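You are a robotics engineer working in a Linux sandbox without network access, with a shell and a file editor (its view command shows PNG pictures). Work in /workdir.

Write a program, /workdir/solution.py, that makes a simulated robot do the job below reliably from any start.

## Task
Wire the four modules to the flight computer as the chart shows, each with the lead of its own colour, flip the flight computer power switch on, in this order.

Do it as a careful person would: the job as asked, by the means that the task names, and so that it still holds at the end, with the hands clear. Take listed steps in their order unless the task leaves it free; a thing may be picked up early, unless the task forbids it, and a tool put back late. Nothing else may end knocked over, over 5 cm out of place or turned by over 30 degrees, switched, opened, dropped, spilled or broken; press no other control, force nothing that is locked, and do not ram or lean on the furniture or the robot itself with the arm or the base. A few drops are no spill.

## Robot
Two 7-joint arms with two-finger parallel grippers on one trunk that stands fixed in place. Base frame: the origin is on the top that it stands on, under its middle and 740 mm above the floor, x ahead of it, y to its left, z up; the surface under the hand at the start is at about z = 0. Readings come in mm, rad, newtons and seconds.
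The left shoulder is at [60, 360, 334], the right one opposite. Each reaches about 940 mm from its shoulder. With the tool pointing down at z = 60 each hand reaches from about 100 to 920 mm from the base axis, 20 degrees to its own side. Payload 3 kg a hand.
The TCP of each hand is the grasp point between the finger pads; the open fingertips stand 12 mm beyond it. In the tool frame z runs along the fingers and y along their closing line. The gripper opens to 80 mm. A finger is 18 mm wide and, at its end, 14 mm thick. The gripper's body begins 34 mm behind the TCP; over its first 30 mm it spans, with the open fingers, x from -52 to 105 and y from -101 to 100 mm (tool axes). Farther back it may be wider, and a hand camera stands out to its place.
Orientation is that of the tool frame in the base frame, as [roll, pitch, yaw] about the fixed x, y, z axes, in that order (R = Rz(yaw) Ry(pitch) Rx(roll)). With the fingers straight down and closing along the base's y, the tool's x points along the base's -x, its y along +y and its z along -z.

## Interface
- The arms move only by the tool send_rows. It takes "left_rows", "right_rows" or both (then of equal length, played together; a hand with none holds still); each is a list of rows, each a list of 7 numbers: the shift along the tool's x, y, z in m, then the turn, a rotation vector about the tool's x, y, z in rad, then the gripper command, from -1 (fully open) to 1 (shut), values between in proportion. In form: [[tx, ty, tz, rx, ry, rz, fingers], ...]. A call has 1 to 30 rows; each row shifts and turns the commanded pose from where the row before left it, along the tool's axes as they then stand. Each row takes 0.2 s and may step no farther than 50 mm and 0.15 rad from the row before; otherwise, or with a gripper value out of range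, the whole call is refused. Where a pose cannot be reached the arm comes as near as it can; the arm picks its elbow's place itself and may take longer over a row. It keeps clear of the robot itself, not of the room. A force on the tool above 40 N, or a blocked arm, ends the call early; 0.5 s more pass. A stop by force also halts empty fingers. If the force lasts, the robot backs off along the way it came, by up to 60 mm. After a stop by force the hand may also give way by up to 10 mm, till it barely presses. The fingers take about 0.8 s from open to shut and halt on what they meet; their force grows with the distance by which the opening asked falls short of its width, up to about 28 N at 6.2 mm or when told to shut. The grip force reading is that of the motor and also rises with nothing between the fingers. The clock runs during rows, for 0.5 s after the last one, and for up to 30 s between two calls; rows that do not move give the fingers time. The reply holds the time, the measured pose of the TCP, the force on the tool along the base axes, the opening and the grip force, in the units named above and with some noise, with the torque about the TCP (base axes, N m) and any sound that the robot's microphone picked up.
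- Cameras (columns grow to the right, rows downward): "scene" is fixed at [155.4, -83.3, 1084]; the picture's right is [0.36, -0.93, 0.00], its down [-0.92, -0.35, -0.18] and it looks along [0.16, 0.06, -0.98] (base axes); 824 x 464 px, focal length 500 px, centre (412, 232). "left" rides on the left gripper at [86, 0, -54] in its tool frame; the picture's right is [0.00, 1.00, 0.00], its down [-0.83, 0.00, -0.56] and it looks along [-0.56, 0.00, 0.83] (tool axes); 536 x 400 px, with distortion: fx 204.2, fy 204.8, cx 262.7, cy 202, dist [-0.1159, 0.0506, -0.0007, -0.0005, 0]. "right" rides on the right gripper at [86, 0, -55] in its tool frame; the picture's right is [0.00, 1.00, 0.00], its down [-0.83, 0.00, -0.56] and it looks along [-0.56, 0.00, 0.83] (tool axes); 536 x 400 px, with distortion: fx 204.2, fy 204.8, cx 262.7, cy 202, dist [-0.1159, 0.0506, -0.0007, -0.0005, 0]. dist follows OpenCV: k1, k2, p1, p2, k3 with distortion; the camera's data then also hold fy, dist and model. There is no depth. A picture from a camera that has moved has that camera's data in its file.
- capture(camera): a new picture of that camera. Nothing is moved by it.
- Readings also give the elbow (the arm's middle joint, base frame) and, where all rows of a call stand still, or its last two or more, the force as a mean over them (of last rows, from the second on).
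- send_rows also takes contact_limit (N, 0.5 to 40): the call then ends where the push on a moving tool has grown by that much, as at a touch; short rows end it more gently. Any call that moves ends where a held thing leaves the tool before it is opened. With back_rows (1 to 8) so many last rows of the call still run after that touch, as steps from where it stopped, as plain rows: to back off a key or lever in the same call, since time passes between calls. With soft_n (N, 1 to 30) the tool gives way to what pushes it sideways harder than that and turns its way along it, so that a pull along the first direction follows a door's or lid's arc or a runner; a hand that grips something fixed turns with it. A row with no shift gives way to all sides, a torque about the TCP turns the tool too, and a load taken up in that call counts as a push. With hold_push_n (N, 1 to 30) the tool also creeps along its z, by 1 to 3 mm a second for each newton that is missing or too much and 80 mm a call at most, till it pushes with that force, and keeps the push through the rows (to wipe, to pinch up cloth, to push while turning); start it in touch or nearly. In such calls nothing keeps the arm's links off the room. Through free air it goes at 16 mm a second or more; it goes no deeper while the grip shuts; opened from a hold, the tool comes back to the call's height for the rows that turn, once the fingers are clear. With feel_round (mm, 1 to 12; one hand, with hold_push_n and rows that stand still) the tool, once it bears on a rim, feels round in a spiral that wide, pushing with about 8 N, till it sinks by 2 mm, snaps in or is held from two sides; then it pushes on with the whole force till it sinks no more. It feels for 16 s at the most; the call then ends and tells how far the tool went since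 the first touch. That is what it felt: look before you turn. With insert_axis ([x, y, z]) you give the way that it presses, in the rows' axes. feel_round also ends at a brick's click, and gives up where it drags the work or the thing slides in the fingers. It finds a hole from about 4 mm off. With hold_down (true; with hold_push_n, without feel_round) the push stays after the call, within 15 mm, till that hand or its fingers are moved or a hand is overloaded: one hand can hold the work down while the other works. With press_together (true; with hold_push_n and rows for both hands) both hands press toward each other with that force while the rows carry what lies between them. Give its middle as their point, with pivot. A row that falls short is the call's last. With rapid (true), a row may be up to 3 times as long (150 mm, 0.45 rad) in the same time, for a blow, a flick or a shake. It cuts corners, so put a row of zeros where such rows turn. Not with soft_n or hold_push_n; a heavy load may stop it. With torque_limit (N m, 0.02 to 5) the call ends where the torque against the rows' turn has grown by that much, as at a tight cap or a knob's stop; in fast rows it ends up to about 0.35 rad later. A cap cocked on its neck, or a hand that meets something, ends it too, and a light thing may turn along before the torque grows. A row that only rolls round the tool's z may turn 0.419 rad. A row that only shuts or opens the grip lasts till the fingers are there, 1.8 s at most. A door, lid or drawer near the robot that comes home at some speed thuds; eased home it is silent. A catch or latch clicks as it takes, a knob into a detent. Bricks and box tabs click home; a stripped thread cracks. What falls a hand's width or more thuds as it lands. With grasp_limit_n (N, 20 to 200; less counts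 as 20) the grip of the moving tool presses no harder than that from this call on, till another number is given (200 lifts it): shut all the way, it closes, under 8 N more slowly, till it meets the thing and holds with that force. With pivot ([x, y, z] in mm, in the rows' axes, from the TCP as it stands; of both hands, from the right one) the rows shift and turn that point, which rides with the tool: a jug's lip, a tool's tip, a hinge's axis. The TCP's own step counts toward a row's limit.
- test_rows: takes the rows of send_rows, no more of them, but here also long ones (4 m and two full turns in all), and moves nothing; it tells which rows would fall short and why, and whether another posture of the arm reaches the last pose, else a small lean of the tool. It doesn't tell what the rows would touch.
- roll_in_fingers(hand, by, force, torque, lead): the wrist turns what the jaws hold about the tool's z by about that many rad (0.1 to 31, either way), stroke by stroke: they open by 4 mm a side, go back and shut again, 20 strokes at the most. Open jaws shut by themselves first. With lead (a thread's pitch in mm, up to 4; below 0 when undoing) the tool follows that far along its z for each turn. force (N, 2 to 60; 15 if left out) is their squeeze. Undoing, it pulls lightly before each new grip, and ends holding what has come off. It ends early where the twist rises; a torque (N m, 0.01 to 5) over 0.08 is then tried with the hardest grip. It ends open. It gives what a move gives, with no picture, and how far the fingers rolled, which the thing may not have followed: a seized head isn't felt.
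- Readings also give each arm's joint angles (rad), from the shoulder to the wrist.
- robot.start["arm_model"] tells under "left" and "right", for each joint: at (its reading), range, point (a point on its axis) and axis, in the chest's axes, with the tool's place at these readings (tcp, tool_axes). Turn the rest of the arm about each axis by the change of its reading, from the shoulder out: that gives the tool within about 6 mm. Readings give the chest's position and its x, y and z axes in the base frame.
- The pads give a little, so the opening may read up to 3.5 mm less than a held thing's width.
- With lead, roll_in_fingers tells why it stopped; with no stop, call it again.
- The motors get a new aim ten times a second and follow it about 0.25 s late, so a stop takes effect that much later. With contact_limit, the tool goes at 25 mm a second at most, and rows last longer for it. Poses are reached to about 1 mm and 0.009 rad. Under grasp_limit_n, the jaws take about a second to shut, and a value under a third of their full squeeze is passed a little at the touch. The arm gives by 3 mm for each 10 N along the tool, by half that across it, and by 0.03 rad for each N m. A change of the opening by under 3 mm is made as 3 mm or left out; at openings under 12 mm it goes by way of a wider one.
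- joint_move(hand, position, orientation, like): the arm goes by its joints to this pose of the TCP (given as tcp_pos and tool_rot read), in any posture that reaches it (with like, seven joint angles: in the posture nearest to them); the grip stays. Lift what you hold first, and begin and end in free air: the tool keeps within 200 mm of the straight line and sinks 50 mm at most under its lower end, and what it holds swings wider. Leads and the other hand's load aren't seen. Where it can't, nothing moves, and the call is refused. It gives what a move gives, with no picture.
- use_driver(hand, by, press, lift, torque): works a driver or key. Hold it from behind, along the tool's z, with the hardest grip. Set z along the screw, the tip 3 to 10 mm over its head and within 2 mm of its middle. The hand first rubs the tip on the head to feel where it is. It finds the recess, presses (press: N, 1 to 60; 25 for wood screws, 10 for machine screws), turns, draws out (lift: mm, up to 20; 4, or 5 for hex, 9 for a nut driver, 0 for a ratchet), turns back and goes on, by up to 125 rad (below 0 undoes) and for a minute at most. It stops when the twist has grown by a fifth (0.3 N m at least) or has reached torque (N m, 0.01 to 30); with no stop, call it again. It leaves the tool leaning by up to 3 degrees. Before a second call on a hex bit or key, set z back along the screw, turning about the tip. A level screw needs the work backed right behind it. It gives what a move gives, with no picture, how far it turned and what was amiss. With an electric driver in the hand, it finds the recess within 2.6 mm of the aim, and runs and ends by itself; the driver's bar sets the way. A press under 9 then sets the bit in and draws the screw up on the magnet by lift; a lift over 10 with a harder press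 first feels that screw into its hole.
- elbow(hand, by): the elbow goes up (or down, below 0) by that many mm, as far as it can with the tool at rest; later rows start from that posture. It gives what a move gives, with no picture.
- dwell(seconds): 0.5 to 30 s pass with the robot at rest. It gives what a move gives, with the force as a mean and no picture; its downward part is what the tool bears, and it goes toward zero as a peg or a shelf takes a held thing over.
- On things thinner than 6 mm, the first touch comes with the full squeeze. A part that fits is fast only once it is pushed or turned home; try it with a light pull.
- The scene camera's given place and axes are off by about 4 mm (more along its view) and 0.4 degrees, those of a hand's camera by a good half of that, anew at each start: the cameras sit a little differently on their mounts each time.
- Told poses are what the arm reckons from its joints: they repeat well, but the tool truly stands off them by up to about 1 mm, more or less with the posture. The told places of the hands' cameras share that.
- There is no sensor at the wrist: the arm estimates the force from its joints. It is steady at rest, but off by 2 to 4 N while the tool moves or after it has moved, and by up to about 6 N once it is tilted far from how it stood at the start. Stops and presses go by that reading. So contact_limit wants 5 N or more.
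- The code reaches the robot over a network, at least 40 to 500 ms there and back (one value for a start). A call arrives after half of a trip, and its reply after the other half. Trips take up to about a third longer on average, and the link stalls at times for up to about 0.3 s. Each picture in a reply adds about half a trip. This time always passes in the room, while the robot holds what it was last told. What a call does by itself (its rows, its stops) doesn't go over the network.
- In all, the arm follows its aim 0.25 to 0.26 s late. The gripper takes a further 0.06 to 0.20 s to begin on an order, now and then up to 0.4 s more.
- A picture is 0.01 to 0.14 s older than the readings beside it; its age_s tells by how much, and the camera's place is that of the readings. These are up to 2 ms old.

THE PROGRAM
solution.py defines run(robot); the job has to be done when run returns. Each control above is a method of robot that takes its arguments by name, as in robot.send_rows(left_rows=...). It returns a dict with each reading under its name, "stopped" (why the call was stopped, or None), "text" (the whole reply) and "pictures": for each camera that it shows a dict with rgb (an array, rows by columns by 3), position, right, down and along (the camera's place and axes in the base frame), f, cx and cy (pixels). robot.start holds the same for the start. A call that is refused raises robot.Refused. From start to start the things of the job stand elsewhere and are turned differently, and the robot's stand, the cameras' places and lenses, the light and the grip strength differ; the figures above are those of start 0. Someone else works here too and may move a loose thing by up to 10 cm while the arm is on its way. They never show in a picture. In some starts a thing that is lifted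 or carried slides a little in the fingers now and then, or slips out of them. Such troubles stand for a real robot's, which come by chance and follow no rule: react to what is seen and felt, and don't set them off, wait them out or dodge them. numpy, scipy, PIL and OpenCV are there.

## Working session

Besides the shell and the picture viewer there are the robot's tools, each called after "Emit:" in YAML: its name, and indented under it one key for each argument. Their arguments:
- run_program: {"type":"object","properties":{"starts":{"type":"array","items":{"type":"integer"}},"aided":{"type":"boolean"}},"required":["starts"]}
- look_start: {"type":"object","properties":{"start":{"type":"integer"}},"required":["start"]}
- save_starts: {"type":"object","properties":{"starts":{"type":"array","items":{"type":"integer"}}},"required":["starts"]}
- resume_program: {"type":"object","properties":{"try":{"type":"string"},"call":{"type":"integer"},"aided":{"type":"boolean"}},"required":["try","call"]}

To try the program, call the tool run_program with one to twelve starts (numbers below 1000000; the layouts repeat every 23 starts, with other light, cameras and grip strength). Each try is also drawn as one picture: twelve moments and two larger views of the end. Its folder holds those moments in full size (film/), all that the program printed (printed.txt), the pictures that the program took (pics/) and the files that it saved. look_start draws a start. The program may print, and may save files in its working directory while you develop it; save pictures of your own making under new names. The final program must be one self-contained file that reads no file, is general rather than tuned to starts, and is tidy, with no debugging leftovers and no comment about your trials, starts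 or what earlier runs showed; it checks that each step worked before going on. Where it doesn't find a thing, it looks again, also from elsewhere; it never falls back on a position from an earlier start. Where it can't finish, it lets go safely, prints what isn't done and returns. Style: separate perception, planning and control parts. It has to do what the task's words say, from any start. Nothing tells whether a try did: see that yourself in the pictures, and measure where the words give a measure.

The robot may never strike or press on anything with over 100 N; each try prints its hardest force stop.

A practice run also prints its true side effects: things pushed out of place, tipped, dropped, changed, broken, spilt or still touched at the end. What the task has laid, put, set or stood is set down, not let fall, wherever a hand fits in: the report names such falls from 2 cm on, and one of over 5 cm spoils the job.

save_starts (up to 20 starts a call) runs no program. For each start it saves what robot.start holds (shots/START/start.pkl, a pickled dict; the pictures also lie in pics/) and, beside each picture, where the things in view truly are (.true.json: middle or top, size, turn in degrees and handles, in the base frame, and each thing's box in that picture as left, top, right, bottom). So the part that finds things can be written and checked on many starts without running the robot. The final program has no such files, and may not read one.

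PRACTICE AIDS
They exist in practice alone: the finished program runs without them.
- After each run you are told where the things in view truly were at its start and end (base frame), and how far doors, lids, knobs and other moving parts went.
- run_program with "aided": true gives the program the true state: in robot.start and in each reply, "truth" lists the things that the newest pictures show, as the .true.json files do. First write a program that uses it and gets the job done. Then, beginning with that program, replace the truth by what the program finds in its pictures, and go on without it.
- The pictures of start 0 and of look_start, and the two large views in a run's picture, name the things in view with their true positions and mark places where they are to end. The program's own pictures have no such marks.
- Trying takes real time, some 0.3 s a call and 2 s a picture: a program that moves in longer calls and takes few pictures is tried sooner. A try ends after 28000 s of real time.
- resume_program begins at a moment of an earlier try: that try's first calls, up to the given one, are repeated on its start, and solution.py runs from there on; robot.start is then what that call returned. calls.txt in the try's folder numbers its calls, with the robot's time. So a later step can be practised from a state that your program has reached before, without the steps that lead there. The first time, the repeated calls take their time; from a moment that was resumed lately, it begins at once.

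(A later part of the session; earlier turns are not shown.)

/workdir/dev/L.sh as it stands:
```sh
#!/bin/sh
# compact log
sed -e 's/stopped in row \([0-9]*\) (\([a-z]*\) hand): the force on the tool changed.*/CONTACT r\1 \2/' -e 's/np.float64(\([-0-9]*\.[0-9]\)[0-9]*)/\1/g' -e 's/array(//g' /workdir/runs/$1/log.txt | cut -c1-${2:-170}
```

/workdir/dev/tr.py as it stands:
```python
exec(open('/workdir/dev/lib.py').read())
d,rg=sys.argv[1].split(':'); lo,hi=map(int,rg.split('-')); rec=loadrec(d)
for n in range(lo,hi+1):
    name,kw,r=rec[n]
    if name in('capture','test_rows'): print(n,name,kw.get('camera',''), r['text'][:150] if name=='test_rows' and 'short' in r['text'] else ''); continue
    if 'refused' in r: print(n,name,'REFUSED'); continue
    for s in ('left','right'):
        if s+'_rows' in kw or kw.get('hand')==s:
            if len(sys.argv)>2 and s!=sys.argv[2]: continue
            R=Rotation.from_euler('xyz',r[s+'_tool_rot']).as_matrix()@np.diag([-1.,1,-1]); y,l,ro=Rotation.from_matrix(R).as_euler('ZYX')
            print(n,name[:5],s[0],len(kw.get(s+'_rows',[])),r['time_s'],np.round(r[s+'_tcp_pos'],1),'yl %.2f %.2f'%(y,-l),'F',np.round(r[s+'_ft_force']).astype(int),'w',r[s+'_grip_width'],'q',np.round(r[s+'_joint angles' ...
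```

Emit:
run_program:
  starts: [145,168,158,148,191,138,139,140,142,144,149,151]
  aided: true

```text
start 145: the program ran to its end; ended at 1111 s after 650 calls; force stops 2, the hardest at 40 N; side effects: none; picture: runs/028_start145/film.png
truly, at the start (base frame, mm): data lead middle [211.0, 156.0, 5.0]; plug middle [337.0, 211.0, 7.0], turned -93.0 degrees; plug middle [331.0, 87.0, 7.0], turned -91.0 degrees; data lead middle [256.0, -223.0, 3.0]; plug middle [386.0, -178.0, 7.0], turned -98.0 degrees; plug middle [369.0, -301.0, 7.0], turned -98.0 degrees; data lead middle [268.0, 203.0, 3.0]; plug middle [372.0, 311.0, 7.0], turned -68.0 degrees; plug middle [387.0, 192.0, 7.0], turned -61.0 degrees; data lead middle [289.0, 69.0, 3.0]; plug middle [427.0, 63.0, 7.0], turned -117.0 degrees; plug middle [366.0, -44.0, 7.0], turned -120.0 degrees; flight computer power switch middle [497.0, -20.0, 72.0], turned to -0.0 degrees (shut 0.0, open 50.0); brushless motor middle [764.0, 312.0, 178.0], turned 70.0 degrees; brushless motor middle [756.0, 232.0, 178.0], turned 110.0 degrees; wiring chart middle [624.0, 50.0, 171.0], turned -90.0 degrees
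truly, at the end (base frame, mm): data lead middle [363.0, 180.0, 10.0]; plug middle [441.0, 360.0, 24.0], turned -90.0 degrees; plug middle [440.0, 2.0, 24.0], turned -90.0 degrees; data lead middle [318.0, 184.0, 11.0]; plug middle [440.0, 240.0, 24.0], turned -90.0 degrees; plug middle [440.0, 130.0, 25.0], turned -90.0 degrees; data lead middle [318.0, -80.0, 10.0]; plug middle [440.0, -30.0, 25.0], turned -90.0 degrees; plug middle [440.0, -140.0, 24.0], turned -90.0 degrees; data lead middle [349.0, -97.0, 10.0]; plug middle [440.0, 66.0, 24.0], turned -90.0 degrees; plug middle [440.0, -260.0, 24.0], turned -90.0 degrees; flight computer power switch middle [513.0, -20.0, 72.0], turned to 49.9 degrees (shut 0.0, open 50.0)
truly, parts that move: flight computer power switch turns from 0 (shut) to 50 (open) degrees: -0 at the start, -0 to 49.9 on the way, 49.9 at the end
Looking again, as the right arm was stopped on its way.
Looking again, as the right arm was stopped on its way.
Done: all is wired and the power is on.

start 168: the program ran to its end; ended at 1049 s after 600 calls; force stops 0; side effects: none; picture: runs/028_start168/film.png
truly, at the start (base frame, mm): data lead middle [211.0, 156.0, 5.0]; plug middle [337.0, 211.0, 7.0], turned -93.0 degrees; plug middle [331.0, 87.0, 7.0], turned -91.0 degrees; data lead middle [256.0, -223.0, 3.0]; plug middle [386.0, -178.0, 7.0], turned -98.0 degrees; plug middle [369.0, -301.0, 7.0], turned -98.0 degrees; data lead middle [268.0, 203.0, 3.0]; plug middle [372.0, 311.0, 7.0], turned -68.0 degrees; plug middle [387.0, 192.0, 7.0], turned -61.0 degrees; data lead middle [289.0, 69.0, 3.0]; plug middle [427.0, 63.0, 7.0], turned -117.0 degrees; plug middle [366.0, -44.0, 7.0], turned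 -120.0 degrees; flight computer power switch middle [497.0, -20.0, 72.0], turned to -0.0 degrees (shut 0.0, open 50.0); brushless motor middle [764.0, 312.0, 178.0], turned 70.0 degrees; brushless motor middle [756.0, 232.0, 178.0], turned 110.0 degrees; wiring chart middle [624.0, 50.0, 171.0], turned -90.0 degrees
truly, at the end (base frame, mm): data lead middle [362.0, 181.0, 9.0]; plug middle [440.0, 360.0, 24.0], turned -89.0 degrees; plug middle [440.0, 2.0, 24.0], turned -90.0 degrees; data lead middle [318.0, 179.0, 12.0]; plug middle [440.0, 240.0, 25.0], turned -90.0 degrees; plug middle [440.0, 130.0, 25.0], turned -90.0 degrees; data lead middle [318.0, -80.0, 9.0]; plug middle [440.0, -30.0, 23.0], turned -91.0 degrees; plug middle [440.0, -140.0, 24.0], turned -90.0 degrees; data lead middle [348.0, -95.0, 10.0]; plug middle [440.0, 66.0, 24.0], turned -90.0 degrees; plug middle [440.0, -260.0, 24.0], turned -90.0 degrees; flight computer power switch middle [513.0, -20.0, 72.0], turned to 49.9 degrees (shut 0.0, open 50.0)
truly, parts that move: flight computer power switch turns from 0 (shut) to 50 (open) degrees: -0 at the start, -0 to 49.9 on the way, 49.9 at the end
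Done: all is wired and the power is on.

start 158: the program ran to its end; ended at 918 s after 516 calls; force stops 0; side effects: none; picture: runs/028_start158/film.png
truly, at the start (base frame, mm): data lead middle [157.0, 7.0, 3.0]; plug middle [259.0, 100.0, 7.0], turned -75.0 degrees; plug middle [292.0, -20.0, 7.0], turned -75.0 degrees; data lead middle [291.0, -170.0, 3.0]; plug middle [428.0, -181.0, 7.0], turned -121.0 degrees; plug middle [364.0, -287.0, 7.0], turned -121.0 degrees; data lead middle [272.0, 437.0, 3.0]; plug middle [409.0, 422.0, 7.0], turned -123.0 degrees; plug middle [342.0, 318.0, 7.0], turned -123.0 degrees; data lead middle [298.0, -74.0, 5.0]; plug middle [386.0, 28.0, 7.0], turned -68.0 degrees; plug middle [433.0, -87.0, 7.0], turned -68.0 degrees; flight computer power switch middle [497.0, -20.0, 72.0], turned to -0.0 degrees (shut 0.0, open 50.0); wiring chart middle [624.0, 50.0, 171.0], turned -90.0 degrees; brushless motor middle [764.0, 312.0, 178.0], turned 70.0 degrees
truly, at the end (base frame, mm): data lead middle [362.0, 180.0, 9.0]; plug middle [440.0, 360.0, 24.0], turned -90.0 degrees; plug middle [440.0, 2.0, 24.0], turned -90.0 degrees; data lead middle [318.0, 182.0, 9.0]; plug middle [440.0, 240.0, 24.0], turned -89.0 degrees; plug middle [440.0, 130.0, 24.0], turned -90.0 degrees; data lead middle [318.0, -84.0, 11.0]; plug middle [440.0, -30.0, 25.0], turned -90.0 degrees; plug middle [440.0, -140.0, 24.0], turned -90.0 degrees; data lead middle [350.0, -96.0, 10.0]; plug middle [440.0, 66.0, 24.0], turned -89.0 degrees; plug middle [440.0, -260.0, 24.0], turned -90.0 degrees; flight computer power switch middle [513.0, -20.0, 72.0], turned to 49.9 degrees (shut 0.0, open 50.0)
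truly, parts that move: flight computer power switch turns from 0 (shut) to 50 (open) degrees: -0 at the start, -0 to 49.9 on the way, 49.9 at the end
Looking again, as the left arm was stopped on its way.
Done: all is wired and the power is on.

start 148: the program ran to its end; ended at 784 s after 424 calls; force stops 0; side effects: none; picture: runs/028_start148/film.png
truly, at the start (base frame, mm): data lead middle [223.0, 73.0, 3.0]; plug middle [326.0, 165.0, 7.0], turned -75.0 degrees; plug middle [358.0, 45.0, 7.0], turned -75.0 degrees; data lead middle [259.0, -380.0, 3.0]; plug middle [352.0, -278.0, 7.0], turned -69.0 degrees; plug middle [396.0, -394.0, 7.0], turned -69.0 degrees; data lead middle [301.0, 145.0, 4.0]; plug middle [395.0, 245.0, 7.0], turned -70.0 degrees; plug middle [437.0, 128.0, 7.0], turned -70.0 degrees; data lead middle [295.0, -201.0, 3.0]; plug middle [412.0, -130.0, 7.0], turned -85.0 degrees; plug middle [422.0, -254.0, 7.0], turned -85.0 degrees; flight computer power switch middle [497.0, -70.0, 72.0], turned to -0.0 degrees (shut 0.0, open 50.0); brushless motor middle [764.0, 262.0, 178.0], turned 70.0 degrees; brushless motor middle [756.0, 182.0, 178.0], turned 110.0 degrees; wiring chart middle [624.0, 0.0, 171.0], turned -90.0 degrees
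truly, at the end (base frame, mm): data lead middle [362.0, 130.0, 10.0]; plug middle [440.0, 310.0, 24.0], turned -90.0 degrees; plug middle [440.0, -48.0, 24.0], turned -90.0 degrees; data lead middle [318.0, 129.0, 9.0]; plug middle [440.0, 190.0, 24.0], turned -90.0 degrees; plug middle [440.0, 80.0, 24.0], turned -90.0 degrees; data lead middle [318.0, -138.0, 11.0]; plug middle [440.0, -80.0, 25.0], turned -90.0 degrees; plug middle [440.0, -190.0, 24.0], turned -90.0 degrees; data lead middle [348.0, -145.0, 10.0]; plug middle [440.0, 16.0, 24.0], turned -90.0 degrees; plug middle [440.0, -310.0, 24.0], turned -91.0 degrees; flight computer power switch middle [513.0, -70.0, 72.0], turned to 50.0 degrees (shut 0.0, open 50.0)
truly, parts that move: flight computer power switch turns from 0 (shut) to 50 (open) degrees: -0 at the start, -0 to 50 on the way, 50 at the end
Done: all is wired and the power is on.

start 191: the program ran to its end; ended at 923 s after 561 calls; force stops 0; side effects: none; picture: runs/028_start191/film.png
truly, at the start (base frame, mm): data lead middle [211.0, 156.0, 5.0]; plug middle [337.0, 211.0, 7.0], turned -93.0 degrees; plug middle [331.0, 87.0, 7.0], turned -91.0 degrees; data lead middle [256.0, -223.0, 3.0]; plug middle [386.0, -178.0, 7.0], turned -98.0 degrees; plug middle [369.0, -301.0, 7.0], turned -98.0 degrees; data lead middle [268.0, 203.0, 3.0]; plug middle [372.0, 311.0, 7.0], turned -68.0 degrees; plug middle [387.0, 192.0, 7.0], turned -61.0 degrees; data lead middle [289.0, 69.0, 3.0]; plug middle [427.0, 63.0, 7.0], turned -117.0 degrees; plug middle [366.0, -44.0, 7.0], turned -120.0 degrees; flight computer power switch middle [497.0, -20.0, 72.0], turned to -0.0 degrees (shut 0.0, open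 50.0); wiring chart middle [624.0, 50.0, 171.0], turned -90.0 degrees; brushless motor middle [764.0, 312.0, 178.0], turned 70.0 degrees; propeller middle [880.0, -160.0, 168.0], turned -2.0 degrees
truly, at the end (base frame, mm): data lead middle [362.0, 181.0, 10.0]; plug middle [440.0, 360.0, 24.0], turned -89.0 degrees; plug middle [440.0, 2.0, 24.0], turned -90.0 degrees; data lead middle [318.0, 179.0, 10.0]; plug middle [440.0, 240.0, 24.0], turned -90.0 degrees; plug middle [440.0, 130.0, 25.0], turned -90.0 degrees; data lead middle [318.0, -81.0, 11.0]; plug middle [440.0, -30.0, 25.0], turned -90.0 degrees; plug middle [440.0, -140.0, 24.0], turned -90.0 degrees; data lead middle [348.0, -95.0, 10.0]; plug middle [440.0, 66.0, 24.0], turned -90.0 degrees; plug middle [440.0, -260.0, 24.0], turned -90.0 degrees; flight computer power switch middle [513.0, -20.0, 72.0], turned to 49.9 degrees (shut 0.0, open 50.0)
truly, parts that move: flight computer power switch turns from 0 (shut) to 50 (open) degrees: -0 at the start, -0 to 49.9 on the way, 49.9 at the end
Done: all is wired and the power is on.

start 138: the program ran to its end; ended at 803 s after 502 calls; force stops 0; side effects: none; picture: runs/028_start138/film.png
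truly, at the start (base frame, mm): data lead middle [273.0, 69.0, 4.0]; plug middle [398.0, 128.0, 7.0], turned -92.0 degrees; plug middle [393.0, 2.0, 7.0], turned -90.0 degrees; data lead middle [262.0, -246.0, 3.0]; plug middle [399.0, -238.0, 7.0], turned -114.0 degrees; plug middle [349.0, -352.0, 7.0], turned -114.0 degrees; data lead middle [271.0, 235.0, 3.0]; plug middle [375.0, 325.0, 7.0], turned -76.0 degrees; plug middle [405.0, 205.0, 7.0], turned -76.0 degrees; data lead middle [290.0, -62.0, 3.0]; plug middle [427.0, -52.0, 7.0], turned -105.0 degrees; plug middle [382.0, -161.0, 7.0], turned -114.0 degrees; flight computer power switch middle [497.0, -70.0, 72.0], turned to -0.0 degrees (shut 0.0, open 50.0); brushless motor middle [756.0, 182.0, 178.0], turned 110.0 degrees; brushless motor middle [764.0, 262.0, 178.0], turned 70.0 degrees; wiring chart middle [624.0, 0.0, 171.0], turned -90.0 degrees
truly, at the end (base frame, mm): data lead middle [362.0, 131.0, 9.0]; plug middle [440.0, 310.0, 24.0], turned -90.0 degrees; plug middle [440.0, -48.0, 24.0], turned -90.0 degrees; data lead middle [318.0, 134.0, 10.0]; plug middle [440.0, 190.0, 24.0], turned -90.0 degrees; plug middle [440.0, 80.0, 24.0], turned -90.0 degrees; data lead middle [318.0, -136.0, 10.0]; plug middle [440.0, -80.0, 25.0], turned -90.0 degrees; plug middle [440.0, -190.0, 24.0], turned -90.0 degrees; data lead middle [348.0, -147.0, 10.0]; plug middle [441.0, 16.0, 24.0], turned -90.0 degrees; plug middle [440.0, -310.0, 24.0], turned -90.0 degrees; flight computer power switch middle [513.0, -70.0, 72.0], turned to 49.9 degrees (shut 0.0, open 50.0)
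truly, parts that move: flight computer power switch turns from 0 (shut) to 50 (open) degrees: -0 at the start, -0 to 49.9 on the way, 49.9 at the end
Done: all is wired and the power is on.

start 139: the program ran to its end; ended at 853 s after 503 calls; force stops 0; side effects: none; picture: runs/028_start139/film.png
truly, at the start (base frame, mm): data lead middle [245.0, 133.0, 3.0]; plug middle [368.0, 196.0, 7.0], turned -90.0 degrees; plug middle [368.0, 72.0, 7.0], turned -91.0 degrees; data lead middle [406.0, -272.0, 3.0]; plug middle [545.0, -287.0, 7.0], turned -124.0 degrees; plug middle [475.0, -389.0, 7.0], turned -124.0 degrees; data lead middle [319.0, 381.0, 3.0]; plug middle [457.0, 383.0, 7.0], turned -116.0 degrees; plug middle [402.0, 271.0, 7.0], turned -116.0 degrees; data lead middle [275.0, -4.0, 3.0]; plug middle [414.0, 14.0, 7.0], turned -111.0 degrees; plug middle [369.0, -101.0, 7.0], turned -111.0 degrees; flight computer power switch middle [497.0, -70.0, 72.0], turned to -0.0 degrees (shut 0.0, open 50.0); brushless motor middle [764.0, 262.0, 178.0], turned 70.0 degrees; wiring chart middle [624.0, 0.0, 171.0], turned -90.0 degrees; servo middle [880.0, 260.0, 179.0], turned 10.0 degrees
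truly, at the end (base frame, mm): data lead middle [362.0, 131.0, 9.0]; plug middle [440.0, 310.0, 24.0], turned -90.0 degrees; plug middle [440.0, -48.0, 24.0], turned -90.0 degrees; data lead middle [318.0, 129.0, 10.0]; plug middle [440.0, 190.0, 24.0], turned -90.0 degrees; plug middle [440.0, 80.0, 24.0], turned -90.0 degrees; data lead middle [318.0, -139.0, 11.0]; plug middle [440.0, -80.0, 25.0], turned -90.0 degrees; plug middle [440.0, -190.0, 24.0], turned -90.0 degrees; data lead middle [349.0, -147.0, 10.0]; plug middle [440.0, 16.0, 24.0], turned -89.0 degrees; plug middle [440.0, -310.0, 24.0], turned -90.0 degrees; flight computer power switch middle [513.0, -70.0, 72.0], turned to 49.9 degrees (shut 0.0, open 50.0)
truly, parts that move: flight computer power switch turns from 0 (shut) to 50 (open) degrees: -0 at the start, -0 to 49.9 on the way, 49.9 at the end
Looking again, as the plug does not lie free where it was seen.
Done: all is wired and the power is on.

start 140: the program ran to its end; ended at 882 s after 526 calls; force stops 0; side effects: none; picture: runs/028_start140/film.png
truly, at the start (base frame, mm): data lead middle [219.0, 45.0, 3.0]; plug middle [320.0, 139.0, 7.0], turned -74.0 degrees; plug middle [354.0, 20.0, 7.0], turned -74.0 degrees; data lead middle [173.0, -168.0, 4.0]; plug middle [300.0, -114.0, 7.0], turned -93.0 degrees; plug middle [292.0, -237.0, 7.0], turned -94.0 degrees; data lead middle [282.0, 249.0, 3.0]; plug middle [416.0, 279.0, 7.0], turned -104.0 degrees; plug middle [385.0, 158.0, 7.0], turned -104.0 degrees; data lead middle [252.0, -112.0, 3.0]; plug middle [371.0, -43.0, 7.0], turned -87.0 degrees; plug middle [378.0, -167.0, 7.0], turned -87.0 degrees; flight computer power switch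 middle [497.0, -70.0, 72.0], turned to -0.0 degrees (shut 0.0, open 50.0); brushless motor middle [764.0, 262.0, 178.0], turned 70.0 degrees; wiring chart middle [624.0, 0.0, 171.0], turned -90.0 degrees; servo middle [870.0, 190.0, 179.0], turned -8.0 degrees
truly, at the end (base frame, mm): data lead middle [362.0, 130.0, 10.0]; plug middle [440.0, 310.0, 24.0], turned -90.0 degrees; plug middle [440.0, -48.0, 24.0], turned -90.0 degrees; data lead middle [318.0, 131.0, 10.0]; plug middle [440.0, 190.0, 24.0], turned -90.0 degrees; plug middle [440.0, 80.0, 24.0], turned -90.0 degrees; data lead middle [318.0, -136.0, 11.0]; plug middle [440.0, -80.0, 25.0], turned -90.0 degrees; plug middle [440.0, -190.0, 24.0], turned -90.0 degrees; data lead middle [349.0, -145.0, 10.0]; plug middle [440.0, 16.0, 24.0], turned -90.0 degrees; plug middle [441.0, -310.0, 24.0], turned -90.0 degrees; flight computer power switch middle [513.0, -70.0, 72.0], turned to 49.9 degrees (shut 0.0, open 50.0)
truly, parts that move: flight computer power switch turns from 0 (shut) to 50 (open) degrees: -0 at the start, -0 to 49.9 on the way, 49.9 at the end
Done: all is wired and the power is on.

start 142: the program ran to its end; ended at 864 s after 503 calls; force stops 0; side effects: none; picture: runs/028_start142/film.png
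truly, at the start (base frame, mm): data lead middle [286.0, 233.0, 3.0]; plug middle [418.0, 273.0, 7.0], turned -100.0 degrees; plug middle [396.0, 151.0, 7.0], turned -100.0 degrees; data lead middle [149.0, -187.0, 3.0]; plug middle [256.0, -101.0, 7.0], turned -78.0 degrees; plug middle [281.0, -223.0, 7.0], turned -78.0 degrees; data lead middle [287.0, 402.0, 3.0]; plug middle [419.0, 443.0, 7.0], turned -99.0 degrees; plug middle [399.0, 321.0, 7.0], turned -99.0 degrees; data lead middle [340.0, -11.0, 3.0]; plug middle [431.0, 92.0, 7.0], turned -68.0 degrees; plug middle [478.0, -23.0, 7.0], turned -68.0 degrees; flight computer power switch middle [497.0, 30.0, 72.0], turned to -0.0 degrees (shut 0.0, open 50.0); brushless motor middle [764.0, 362.0, 178.0], turned 70.0 degrees; brushless motor middle [756.0, 282.0, 178.0], turned 110.0 degrees; wiring chart middle [624.0, 100.0, 171.0], turned -90.0 degrees
truly, at the end (base frame, mm): data lead middle [362.0, 231.0, 9.0]; plug middle [440.0, 410.0, 24.0], turned -90.0 degrees; plug middle [440.0, 52.0, 25.0], turned -91.0 degrees; data lead middle [318.0, 237.0, 9.0]; plug middle [440.0, 290.0, 24.0], turned -90.0 degrees; plug middle [440.0, 180.0, 24.0], turned -90.0 degrees; data lead middle [318.0, -35.0, 11.0]; plug middle [440.0, 20.0, 25.0], turned -90.0 degrees; plug middle [440.0, -90.0, 24.0], turned -90.0 degrees; data lead middle [348.0, -47.0, 9.0]; plug middle [440.0, 116.0, 23.0], turned -89.0 degrees; plug middle [440.0, -210.0, 24.0], turned -90.0 degrees; flight computer power switch middle [513.0, 30.0, 72.0], turned to 49.9 degrees (shut 0.0, open 50.0)
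truly, parts that move: flight computer power switch turns from 0 (shut) to 50 (open) degrees: -0 at the start, -0 to 49.9 on the way, 49.9 at the end
Looking again, as the plug does not lie free where it was seen.
Done: all is wired and the power is on.

start 144: the program ran to its end; ended at 894 s after 504 calls; force stops 0; side effects: none; picture: runs/028_start144/film.png
truly, at the start (base frame, mm): data lead middle [263.0, 140.0, 3.0]; plug middle [399.0, 159.0, 7.0], turned -109.0 degrees; plug middle [359.0, 42.0, 7.0], turned -109.0 degrees; data lead middle [330.0, -402.0, 3.0]; plug middle [415.0, -294.0, 7.0], turned -65.0 degrees; plug middle [467.0, -407.0, 7.0], turned -65.0 degrees; data lead middle [361.0, 369.0, 3.0]; plug middle [498.0, 362.0, 7.0], turned -120.0 degrees; plug middle [437.0, 254.0, 7.0], turned -120.0 degrees; data lead middle [264.0, -144.0, 3.0]; plug middle [370.0, -56.0, 7.0], turned -77.0 degrees; plug middle [398.0, -177.0, 7.0], turned -77.0 degrees; flight computer power switch middle [497.0, -70.0, 72.0], turned to -0.0 degrees (shut 0.0, open 50.0); brushless motor middle [756.0, 182.0, 178.0], turned 110.0 degrees; brushless motor middle [764.0, 262.0, 178.0], turned 70.0 degrees; wiring chart middle [624.0, 0.0, 171.0], turned -90.0 degrees
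truly, at the end (base frame, mm): data lead middle [361.0, 132.0, 9.0]; plug middle [440.0, 310.0, 24.0], turned -90.0 degrees; plug middle [440.0, -47.0, 25.0], turned -92.0 degrees; data lead middle [318.0, 130.0, 10.0]; plug middle [440.0, 190.0, 24.0], turned -90.0 degrees; plug middle [440.0, 80.0, 24.0], turned -90.0 degrees; data lead middle [318.0, -137.0, 11.0]; plug middle [440.0, -80.0, 25.0], turned -90.0 degrees; plug middle [440.0, -190.0, 23.0], turned -90.0 degrees; data lead middle [348.0, -146.0, 10.0]; plug middle [440.0, 16.0, 24.0], turned -90.0 degrees; plug middle [440.0, -310.0, 24.0], turned -90.0 degrees; flight computer power switch middle [513.0, -70.0, 72.0], turned to 49.9 degrees (shut 0.0, open 50.0)
truly, parts that move: flight computer power switch turns from 0 (shut) to 50 (open) degrees: -0 at the start, -0 to 49.9 on the way, 49.9 at the end
Done: all is wired and the power is on.

start 149: the program ran to its end; ended at 1229 s after 736 calls; force stops 0; side effects: none; picture: runs/028_start149/film.png
truly, at the start (base frame, mm): data lead middle [151.0, -27.0, 3.0]; plug middle [265.0, 45.0, 8.0], turned -89.0 degrees; plug middle [280.0, -72.0, 7.0], turned -80.0 degrees; data lead middle [330.0, -274.0, 3.0]; plug middle [465.0, -251.0, 7.0], turned -108.0 degrees; plug middle [428.0, -370.0, 7.0], turned -108.0 degrees; data lead middle [168.0, 109.0, 4.0]; plug middle [304.0, 127.0, 7.0], turned -58.0 degrees; data lead middle [244.0, -94.0, 4.0]; plug middle [362.0, -26.0, 7.0], turned -86.0 degrees; plug middle [370.0, -150.0, 7.0], turned -86.0 degrees; flight computer power switch middle [497.0, -70.0, 72.0], turned to -0.0 degrees (shut 0.0, open 50.0); brushless motor middle [764.0, 262.0,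 178.0], turned 70.0 degrees; wiring chart middle [624.0, 0.0, 171.0], turned -90.0 degrees; sanding stick middle [845.0, 105.0, 167.0], turned 3.0 degrees; servo middle [870.0, 190.0, 179.0], turned -8.0 degrees
truly, at the end (base frame, mm): data lead middle [363.0, 131.0, 9.0]; plug middle [441.0, 310.0, 24.0], turned -90.0 degrees; plug middle [440.0, -48.0, 24.0], turned -90.0 degrees; data lead middle [318.0, 131.0, 9.0]; plug middle [440.0, 190.0, 24.0], turned -90.0 degrees; plug middle [440.0, 80.0, 24.0], turned -90.0 degrees; data lead middle [318.0, -138.0, 11.0]; plug middle [440.0, -80.0, 25.0], turned -90.0 degrees; plug middle [440.0, -190.0, 24.0], turned -90.0 degrees; data lead middle [348.0, -147.0, 10.0]; plug middle [440.0, 16.0, 24.0], turned -90.0 degrees; plug middle [440.0, -310.0, 24.0], turned -90.0 degrees; flight computer power switch middle [513.0, -70.0, 72.0], turned to 49.9 degrees (shut 0.0, open 50.0)
truly, parts that move: flight computer power switch turns from 0 (shut) to 50 (open) degrees: -0 at the start, -0 to 49.9 on the way, 49.9 at the end; red servo horn turns from -60 (shut) to 60 (open) degrees: 32 at the start, 32 to 32 on the way, 32 at the end
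Looking again, as the plug does not lie free where it was seen.
Done: all is wired and the power is on.

start 151: the program ran to its end; ended at 784 s after 473 calls; force stops 0; side effects: none; picture: runs/028_start151/film.png
truly, at the start (base frame, mm): data lead middle [189.0, 62.0, 4.0]; plug middle [303.0, 140.0, 7.0], turned -82.0 degrees; plug middle [318.0, 17.0, 7.0], turned -83.0 degrees; data lead middle [267.0, -368.0, 3.0]; plug middle [378.0, -288.0, 7.0], turned -81.0 degrees; plug middle [398.0, -410.0, 7.0], turned -81.0 degrees; data lead middle [288.0, 129.0, 3.0]; plug middle [349.0, 252.0, 7.0], turned -53.0 degrees; plug middle [424.0, 153.0, 7.0], turned -53.0 degrees; data lead middle [195.0, -86.0, 3.0]; plug middle [318.0, -24.0, 7.0], turned -90.0 degrees; plug middle [318.0, -148.0, 7.0], turned -90.0 degrees; flight computer power switch middle [497.0, -70.0, 72.0], turned to -0.0 degrees (shut 0.0, open 50.0); propeller middle [880.0, -210.0, 168.0], turned -2.0 degrees; wiring chart middle [624.0, 0.0, 171.0], turned -90.0 degrees; propeller middle [880.0, -150.0, 168.0], turned 3.0 degrees
truly, at the end (base frame, mm): data lead middle [363.0, 130.0, 9.0]; plug middle [440.0, 310.0, 24.0], turned -90.0 degrees; plug middle [440.0, -48.0, 24.0], turned -90.0 degrees; data lead middle [318.0, 134.0, 10.0]; plug middle [440.0, 190.0, 24.0], turned -90.0 degrees; plug middle [440.0, 80.0, 24.0], turned -90.0 degrees; data lead middle [318.0, -137.0, 11.0]; plug middle [440.0, -80.0, 25.0], turned -90.0 degrees; plug middle [440.0, -190.0, 24.0], turned -90.0 degrees; data lead middle [349.0, -145.0, 10.0]; plug middle [440.0, 16.0, 24.0], turned -90.0 degrees; plug middle [440.0, -310.0, 24.0], turned -90.0 degrees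; flight computer power switch middle [513.0, -70.0, 72.0], turned to 49.9 degrees (shut 0.0, open 50.0)
truly, parts that move: flight computer power switch turns from 0 (shut) to 50 (open) degrees: -0 at the start, -0 to 49.9 on the way, 49.9 at the end
Done: all is wired and the power is on.
```

```bash
cd /workdir && dev/S.sh 028_start145 40; grep -n "SETBACK\|stopped\|Stopped" runs/028_start145/log.txt | cut -c1-300; echo; grep -n "SETBACK\|stopped\|Stopped" runs/028_start158/log.txt | cut -c1-300
```

```text
#46 yR -258 [370 -302] -8 [389 -426] -0.28
#73 yR -338 [388 -180] 21 [389 -351] 
#96 rR -192 [330 86] -1 [289 -51]  c108
#120 gL -490 [387 191] 29 [364 49] .28
#142 bR 404 [351 100] -32 D [286 -111]
#166 bR -799 [329 -98] 139 [339 -276] -0.28 <#169 right hand out of reach, approached as f> |SB#169 right arm was stopped on its way <#170 right hand out of reach, approached as f> <#172 right hand out of reach, approached as f> <#173 right hand out of reach, approached as f>
#182 bR -785 [328 -98] 139 [389 -276]  <#186 right hand out of reach, approached as f> |SB#186 right arm was stopped on its way <#187 right hand out of reach, approached as f> <#188 right hand out of reach, approached as f> <#189 right hand out of reach, approached as f> <#190 right hand out of reach, approached as f> <#191 stopped (right hand): force on tool pass> <#192 stopped (right hand): force on tool pass> <#193 right hand out of reach, approached as f> <#195 right hand out of reach, approached as f>
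#206 rR -89 [340 207] 20 [364 -1] 
#231 gR 231 [327 58] -16 D [196 150]
#253 rL -519 [364 1] -20 [364 49] 
#278 gL -187 [368 310] 10 [315 574] -0.28 t! t! t!
#303 bR -754 [328 -98] 139 [289 -251] -0.28
#327 bR -467 [373 -118] -20 [314 -176] -0.28
#351 rL 4 [260 -97] -42 E 0.14 |pOK
#378 rL 8 [365 50] -30 red-m 0.28 |pOK
#405 bL 0 [313 -177] -4 C 0 |pOK
#434 bL 17 [285 -240] -72 blue-m 0 |pOK
#460 gR 81 [241 202] -78 green-m 0 |pOK t!
#491 gR 222 [242 144] 88 D [244 84]
#514 gR 0 [270 129] 63 F boot |held [3.4 0.0 0.8] [-0.2 -0.5 0.5] 0.7 5.8 |pOK
#540 yR 178 [390 -352] -12 [386 225] -0.28
#563 yR 11 [383 226] 34 yellow-m 0.28 |pOK
#593 yL 0 [301 -158] -93 A 0 |pOK <#642 heard: click> |#650 END 1762
29:#108   . send_rows 168.5 stopped in row 10 (right hand): the force on the tool changed by as much as was asked; the commanded pose now lies on the row's line, as far along as the tool got
48:#169 SETBACK the right arm was stopped on its way
58:#186 SETBACK the right arm was stopped on its way
63:#191   . joint_move 321.0 stopped (right hand): the force on the tool passed its limit at 40 N (the readings are from after the stop); the commanded pose is now the measured one
64:#192   . joint_move 322.4 stopped (right hand): the force on the tool passed its limit at 40 N (the readings are from after the stop); the commanded pose is now the measured one

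62:#236   . send_rows 392.3 stopped in row 10 (left hand): the held thing left the tool; the commanded pose is now the measured one
63:#236 SETBACK the left arm was stopped on its way
93:#320   . send_rows 544.1 stopped in row 11 (left hand): the force on the tool changed by as much as was asked; the commanded pose now lies on the row's line, as far along as the tool got
95:#321   . send_rows 549.0 the left tool went since the first touch: [9.1, 1.9, 0.7] heard: snap stopped in row 10 (left hand): it sank and bears again, or is held from two sides; the commanded pose is now the measured one
```

```bash
cd /workdir && sed -n 40,75p runs/028_start145/log.txt | cut -c1-330; python3 dev/tr.py 028_start145:166-197 | cut -c1-260
```

```text
#142 MOVE blue right 404 [351. 100.] -32 drag [ 286. -111.]
#149 pinch 13.3
#163 lead red (430, np.True_, [([340.0, 207.0], 20, 1.0, False), ([273.0, -69.0], -37, 0.98, False)])
#163 lead blue (435, np.True_, [([369.0, -117.0], -49, 1.0, False), ([329.0, -98.0], 139, 0.76, False)])
#163 lead yellow (430, np.True_, [([389.0, -427.0], -10, 1.0, False), ([390.0, -352.0], -10, 1.0, False)])
#163 lead green (430, np.True_, [([365.0, 48.0], -17, 1.0, False), ([371.0, 310.0], 24, 1.0, False)])
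#166 MOVE blue right -799 [329. -98.] 139 [ 339. -276.] 8.0 -0.28
#169   . send_rows 278.2 right hand out of reach, approached as far as the arm can: row 23 (row 23: joint 7 at its end (1 is at the shoulder); short by 1.0 mm and 0.105 rad)
#169 SETBACK the right arm was stopped on its way
#170   . send_rows 279.0 right hand out of reach, approached as far as the arm can: row 1 (row 1: joint 7 at its end (1 is at the shoulder); short by 10.0 mm and 0.0 rad)
#172   . send_rows 287.1 right hand out of reach, approached as far as the arm can: row 1 (row 1: joint 2, 7 at its end (1 is at the shoulder); short by 41.0 mm and 0.087 rad)
#173   . send_rows 287.9 right hand out of reach, approached as far as the arm can: row 1 (row 1: joint 2, 7 at its end (1 is at the shoulder); short by 42.0 mm and 0.105 rad)
#180 lead red (430, np.True_, [([340.0, 208.0], 19, 1.0, False), ([273.0, -69.0], -37, 0.98, False)])
#180 lead blue (435, np.True_, [([369.0, -117.0], -49, 1.0, False), ([328.0, -98.0], 139, 0.81, False)])
#180 lead yellow (430, np.True_, [([388.0, -426.0], -11, 1.0, False), ([390.0, -352.0], -11, 1.0, False)])
#180 lead green (430, np.True_, [([365.0, 48.0], -16, 0.98, False), ([371.0, 310.0], 23, 0.97, False)])
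#182 MOVE blue right -785 [328. -98.] 139 [ 389. -276.] 8.0 0
#186   . send_rows 316.0 right hand out of reach, approached as far as the arm can: row 25 (row 25: joint 7 at its end (1 is at the shoulder); short by 1.0 mm and 0.122 rad)
#186 SETBACK the right arm was stopped on its way
#187   . send_rows 316.8 right hand out of reach, approached as far as the arm can: row 1 (row 1: joint 7 at its end (1 is at the shoulder); short by 20.0 mm and 0.0 rad)
#188   . send_rows 317.5 right hand out of reach, approached as far as the arm can: row 1 (row 1: joint 7 at its end (1 is at the shoulder); short by 39.0 mm and 0.0 rad)
#189   . send_rows 318.3 right hand out of reach, approached as far as the arm can: row 1 (row 1: joint 7 at its end (1 is at the shoulder); short by 43.0 mm and 0.07 rad)
#190   . send_rows 319.0 right hand out of reach, approached as far as the arm can: row 1 (row 1: joint 7 at its end (1 is at the shoulder); short by 43.0 mm and 0.07 rad)
#191   . joint_move 321.0 stopped (right hand): the force on the tool passed its limit at 40 N (the readings are from after the stop); the commanded pose is now the measured one
#192   . joint_move 322.4 stopped (right hand): the force on the tool passed its limit at 40 N (the readings are from after the stop); the commanded pose is now the measured one
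#193   . send_rows 324.9 right hand out of reach, approached as far as the arm can: row 6 (row 6: joint 7 at its end (1 is at the shoulder); short by 15.0 mm and 0.122 rad)
#195   . send_rows 326.8 right hand out of reach, approached as far as the arm can: row 1 (row 1: joint 7 at its end (1 is at the shoulder); short by 15.0 mm and 0.122 rad)
#204 lead red (430, np.True_, [([273.0, -69.0], -36, 1.0, False), ([340.0, 207.0], 20, 1.0, False)])
#204 lead blue (435, np.True_, [([369.0, -117.0], -49, 1.0, False), ([329.0, -99.0], -41, 0.76, False)])
#204 lead yellow (430, np.True_, [([388.0, -426.0], -7, 1.0, False), ([390.0, -351.0], -12, 1.0, False)])
#204 lead green (430, np.True_, [([365.0, 48.0], -16, 1.0, False), ([371.0, 310.0], 23, 1.0, False)])
#206 MOVE red right -89 [340. 207.] 20 [364.  -1.] 8.0 0
#210 pick [342.41 207.09   7.3 ] [-0.22  2.26 19.63] 1.0 False
#229 lead red (430, np.True_, [([273.0, -70.0], -32, 1.0, False), ([364.0, 2.0], -20, 1.0, False)])
#229 lead blue (435, np.True_, [([369.0, -117.0], -49, 1.0, False), ([328.0, -98.0], 140, 0.75, False)])
#229 lead yellow (430, np.True_, [([389.0, -427.0], -10, 1.0, False), ([390.0, -353.0], -11, 1.0, False)])
166 test_rows  
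167 send_ r 22 272.6 [ 330.3 -102.7   73.9] yl 2.42 -0.10 F [ 1 -1  0] w 31.4 q [ 0.8  0.1 -0.1  2.8 -0.4  0.2 -1.3]   
168 capture right 
169 send_ r 25 278.2 [323.5 -92.2  51.5] yl -1.08 -0.27 F [1 0 1] w 31.4 q [-1.   1.3  1.2  2.6 -1.6  0.9 -3.6]  OOR 
170 send_ r 6 279.0 [324.5 -92.1  66. ] yl -1.09 -0.26 F [0 0 1] w 31.4 q [-1.   1.3  1.3  2.7 -1.5  1.  -3.6]  OOR 
171 send_ r 6 286.3 [400.2 -92.5 159. ] yl -1.08 -0.00 F [ 0  0 -1] w 31.4 q [-0.9  1.6  1.7  2.5 -1.5  1.7 -3.6]   
172 send_ l 11 287.1 [339.8 560.1 299.9] yl 0.00 0.00 F [-2  1  1] w 79.7 q [-0.3 -0.6 -0.4  2.7 -0.2  1.  -0.4]  OOR 
172 send_ r 11 287.1 [398.7 -94.9 160.4] yl -1.07 -0.00 F [0 0 0] w 31.4 q [-0.9  1.7  1.7  2.5 -1.6  1.8 -3.6]  OOR 
173 send_ r 11 287.9 [397.3 -96.8 161.3] yl -1.07 -0.00 F [0 0 0] w 31.4 q [-0.9  1.7  1.7  2.5 -1.6  1.8 -3.6]  OOR 
174 joint r 0 295.2 [ 340.8 -559.3  300. ] yl 0.01 -0.00 F [0 0 2] w 31.4 q [-0.  -0.7 -0.6  2.7 -0.4  1.1 -0.3]   
175 send_ l 10 297.8 [397.8 248.9 231.1] yl -0.01 -0.15 F [0 0 1] w 79.7 q [ 0.2 -0.4  0.1  2.7  0.1  0.9  0.2]   
175 send_ r 10 297.8 [ 401.1 -151.7  231.9] yl -0.01 -0.15 F [ 0 -1  1] w 79.9 q [ 0.5 -0.2  0.   2.6  0.1  0.9  0.5]   
176 capture left 
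177 capture right 
178 send_ l 3 299.3 [289.4 269.  240.3] yl -0.00 -0.35 F [1 2 0] w 79.7 q [ 0.2 -0.6  0.1  2.9  0.2  1.2  0.2]   
178 send_ r 3 299.3 [ 288.9 -171.3  240.5] yl 0.00 -0.34 F [1 0 0] w 79.9 q [ 0.5 -0.5  0.   2.8  0.2  1.2  0.5]   
179 capture left 
180 capture right 
181 send_ l 9 302.5 [339.4 560.1 299.6] yl 0.00 -0.00 F [0 1 1] w 79.7 q [-0.2 -0.7 -0.4  2.7 -0.3  1.  -0.4]   
181 send_ r 9 302.5 [ 339.9 -560.5  298.8] yl 0.00 -0.01 F [0 1 1] w 79.9 q [ 0.  -0.7 -0.6  2.7 -0.4  1.1 -0.3]   
182 test_rows  
183 send_ r 22 309.3 [ 336.7 -105.7   70.3] yl 2.43 -0.11 F [ 0 -1  1] w 30.7 q [ 1.3  0.2 -0.6  2.8 -0.1  0.2 -1.5]   
184 send_ r 1 310.1 [ 335.4 -102.2   75.5] yl 2.43 -0.10 F [ 0 -2  1] w 30.7 q [ 1.3  0.1 -0.6  2.8 -0.1  0.2 -1.5]   
185 capture right 
186 send_ r 25 316.0 [319.5 -89.2  48.5] yl -0.86 -0.00 F [-1  0  1] w 30.7 q [-0.7  1.   1.2  2.6 -1.5  0.9 -3.6]  OOR 
187 send_ r 5 316.8 [319.  -89.3  54.7] yl -0.86 -0.00 F [ 0 -1  0] w 30.7 q [-0.8  1.1  1.3  2.6 -1.6  1.  -3.7]  OOR 
188 send_ r 5 317.5 [320.1 -88.7  55. ] yl -0.87 0.00 F [0 0 0] w 30.7 q [-0.8  1.1  1.3  2.6 -1.6  1.  -3.6]  OOR 
189 send_ l 12 318.3 [340.3 560.2 300.7] yl -0.00 -0.00 F [-1  0  3] w 79.7 q [-0.2 -0.7 -0.4  2.7 -0.3  1.  -0.4]  OOR 
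189 send_ r 12 318.3 [320.3 -89.6  56. ] yl -0.87 0.00 F [0 0 0] w 30.7 q [-0.8  1.1  1.3  2.6 -1.6  1.  -3.6]  OOR 
190 send_ r 12 319.0 [321.1 -90.6  57.1] yl -0.87 0.00 F [-1  0  0] w 30.7 q [-0.8  1.   1.3  2.6 -1.5  1.  -3.6]  OOR 
191 joint r 0 321.0 [ 330.9 -183.6   16. ] yl -1.49 0.29 F [ 1 -1  4] w 30.5 q [-0.7  0.8  1.1  2.6 -1.4  1.  -3.1] STOP  
192 joint r 0 322.4 [ 336.5 -211.4   15.1] yl -1.70 0.39 F [1 0 0] w 30.7 q [-0.6  0.7  1.   2.7 -1.3  1.  -3. ] STOP  
193 send_ l 14 324.9 [384.2 327.1 247.7] yl -0.00 -0.11 F [-1  0  3] w 79.7 q [ 0.1 -0.5  0.   2.8  0.   1.   0.1]  OOR 
193 send_ r 14 324.9 [ 359.1 -189.8   92.5] yl -1.07 0.20 F [ 0 -1  0] w 79.9 q [-1.1  1.4  1.5  2.7 -1.5  1.6 -3.6]  OOR 
194 send_ l 2 326.0 [400.  247.7 231.1] yl -0.00 -0.15 F [ 1 -1  2] w 79.7 q [ 0.2 -0.4  0.1  2.7  0.1  0.9  0.2]   
195 send_ r 9 326.8 [ 359.3 -189.    94.1] yl -1.07 0.20 F [ 1 -1  0] w 79.9 q [-1.1  1.4  1.5  2.7 -1.5  1.6 -3.6]  OOR 
196 joint r 0 333.0 [ 398.8 -151.1  231. ] yl -0.00 -0.15 F [-1  0 -1] w 79.9 q [ 0.3 -0.2  0.2  2.6  0.2  0.9  0.4]   
197 capture left 
```

```bash
cd /workdir && sed -n 1,30p dev/pics.py; python3 dev/pics.py 028_start145:161,163,168,185 -c 2 -s 1.5 && echo ok
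```

```text
exec(open('/workdir/dev/lib.py').read())
import argparse
a=argparse.ArgumentParser(); a.add_argument('items',nargs='+'); a.add_argument('-c',type=int,default=3); a.add_argument('-s',type=float,default=1); a.add_argument('--crop'); a.add_argument('-g',type=float,default=1)
a=a.parse_args(); ims=[]
for it in a.items:
    d,ns=it.split(':'); W=views_of(loadrec(d))
    sel=[]
    for t in ns.split(','):
        if '-' in t: lo,hi=map(int,t.split('-')); sel+=[n for n in W if lo<=n<=hi]
        else: sel.append(max(n for n in W if n<=int(t)))
    for n in sel:
        im=unpack(W[n][1])['pictures'][W[n][0]]['rgb']
        if a.crop: l,t,r,b=map(int,a.crop.split(',')); im=im[t:b,l:r]
        im=cv2.resize(im[::-1,::-1],None,fx=a.s,fy=a.s,interpolation=cv2.INTER_CUBIC if a.s>1 else cv2.INTER_AREA)
        ims.append(lab(255*(im/255.)**a.g,f'{d[4:]} #{n} {W[n][0]}'))
save(grid(ims,a.c))
ok
```

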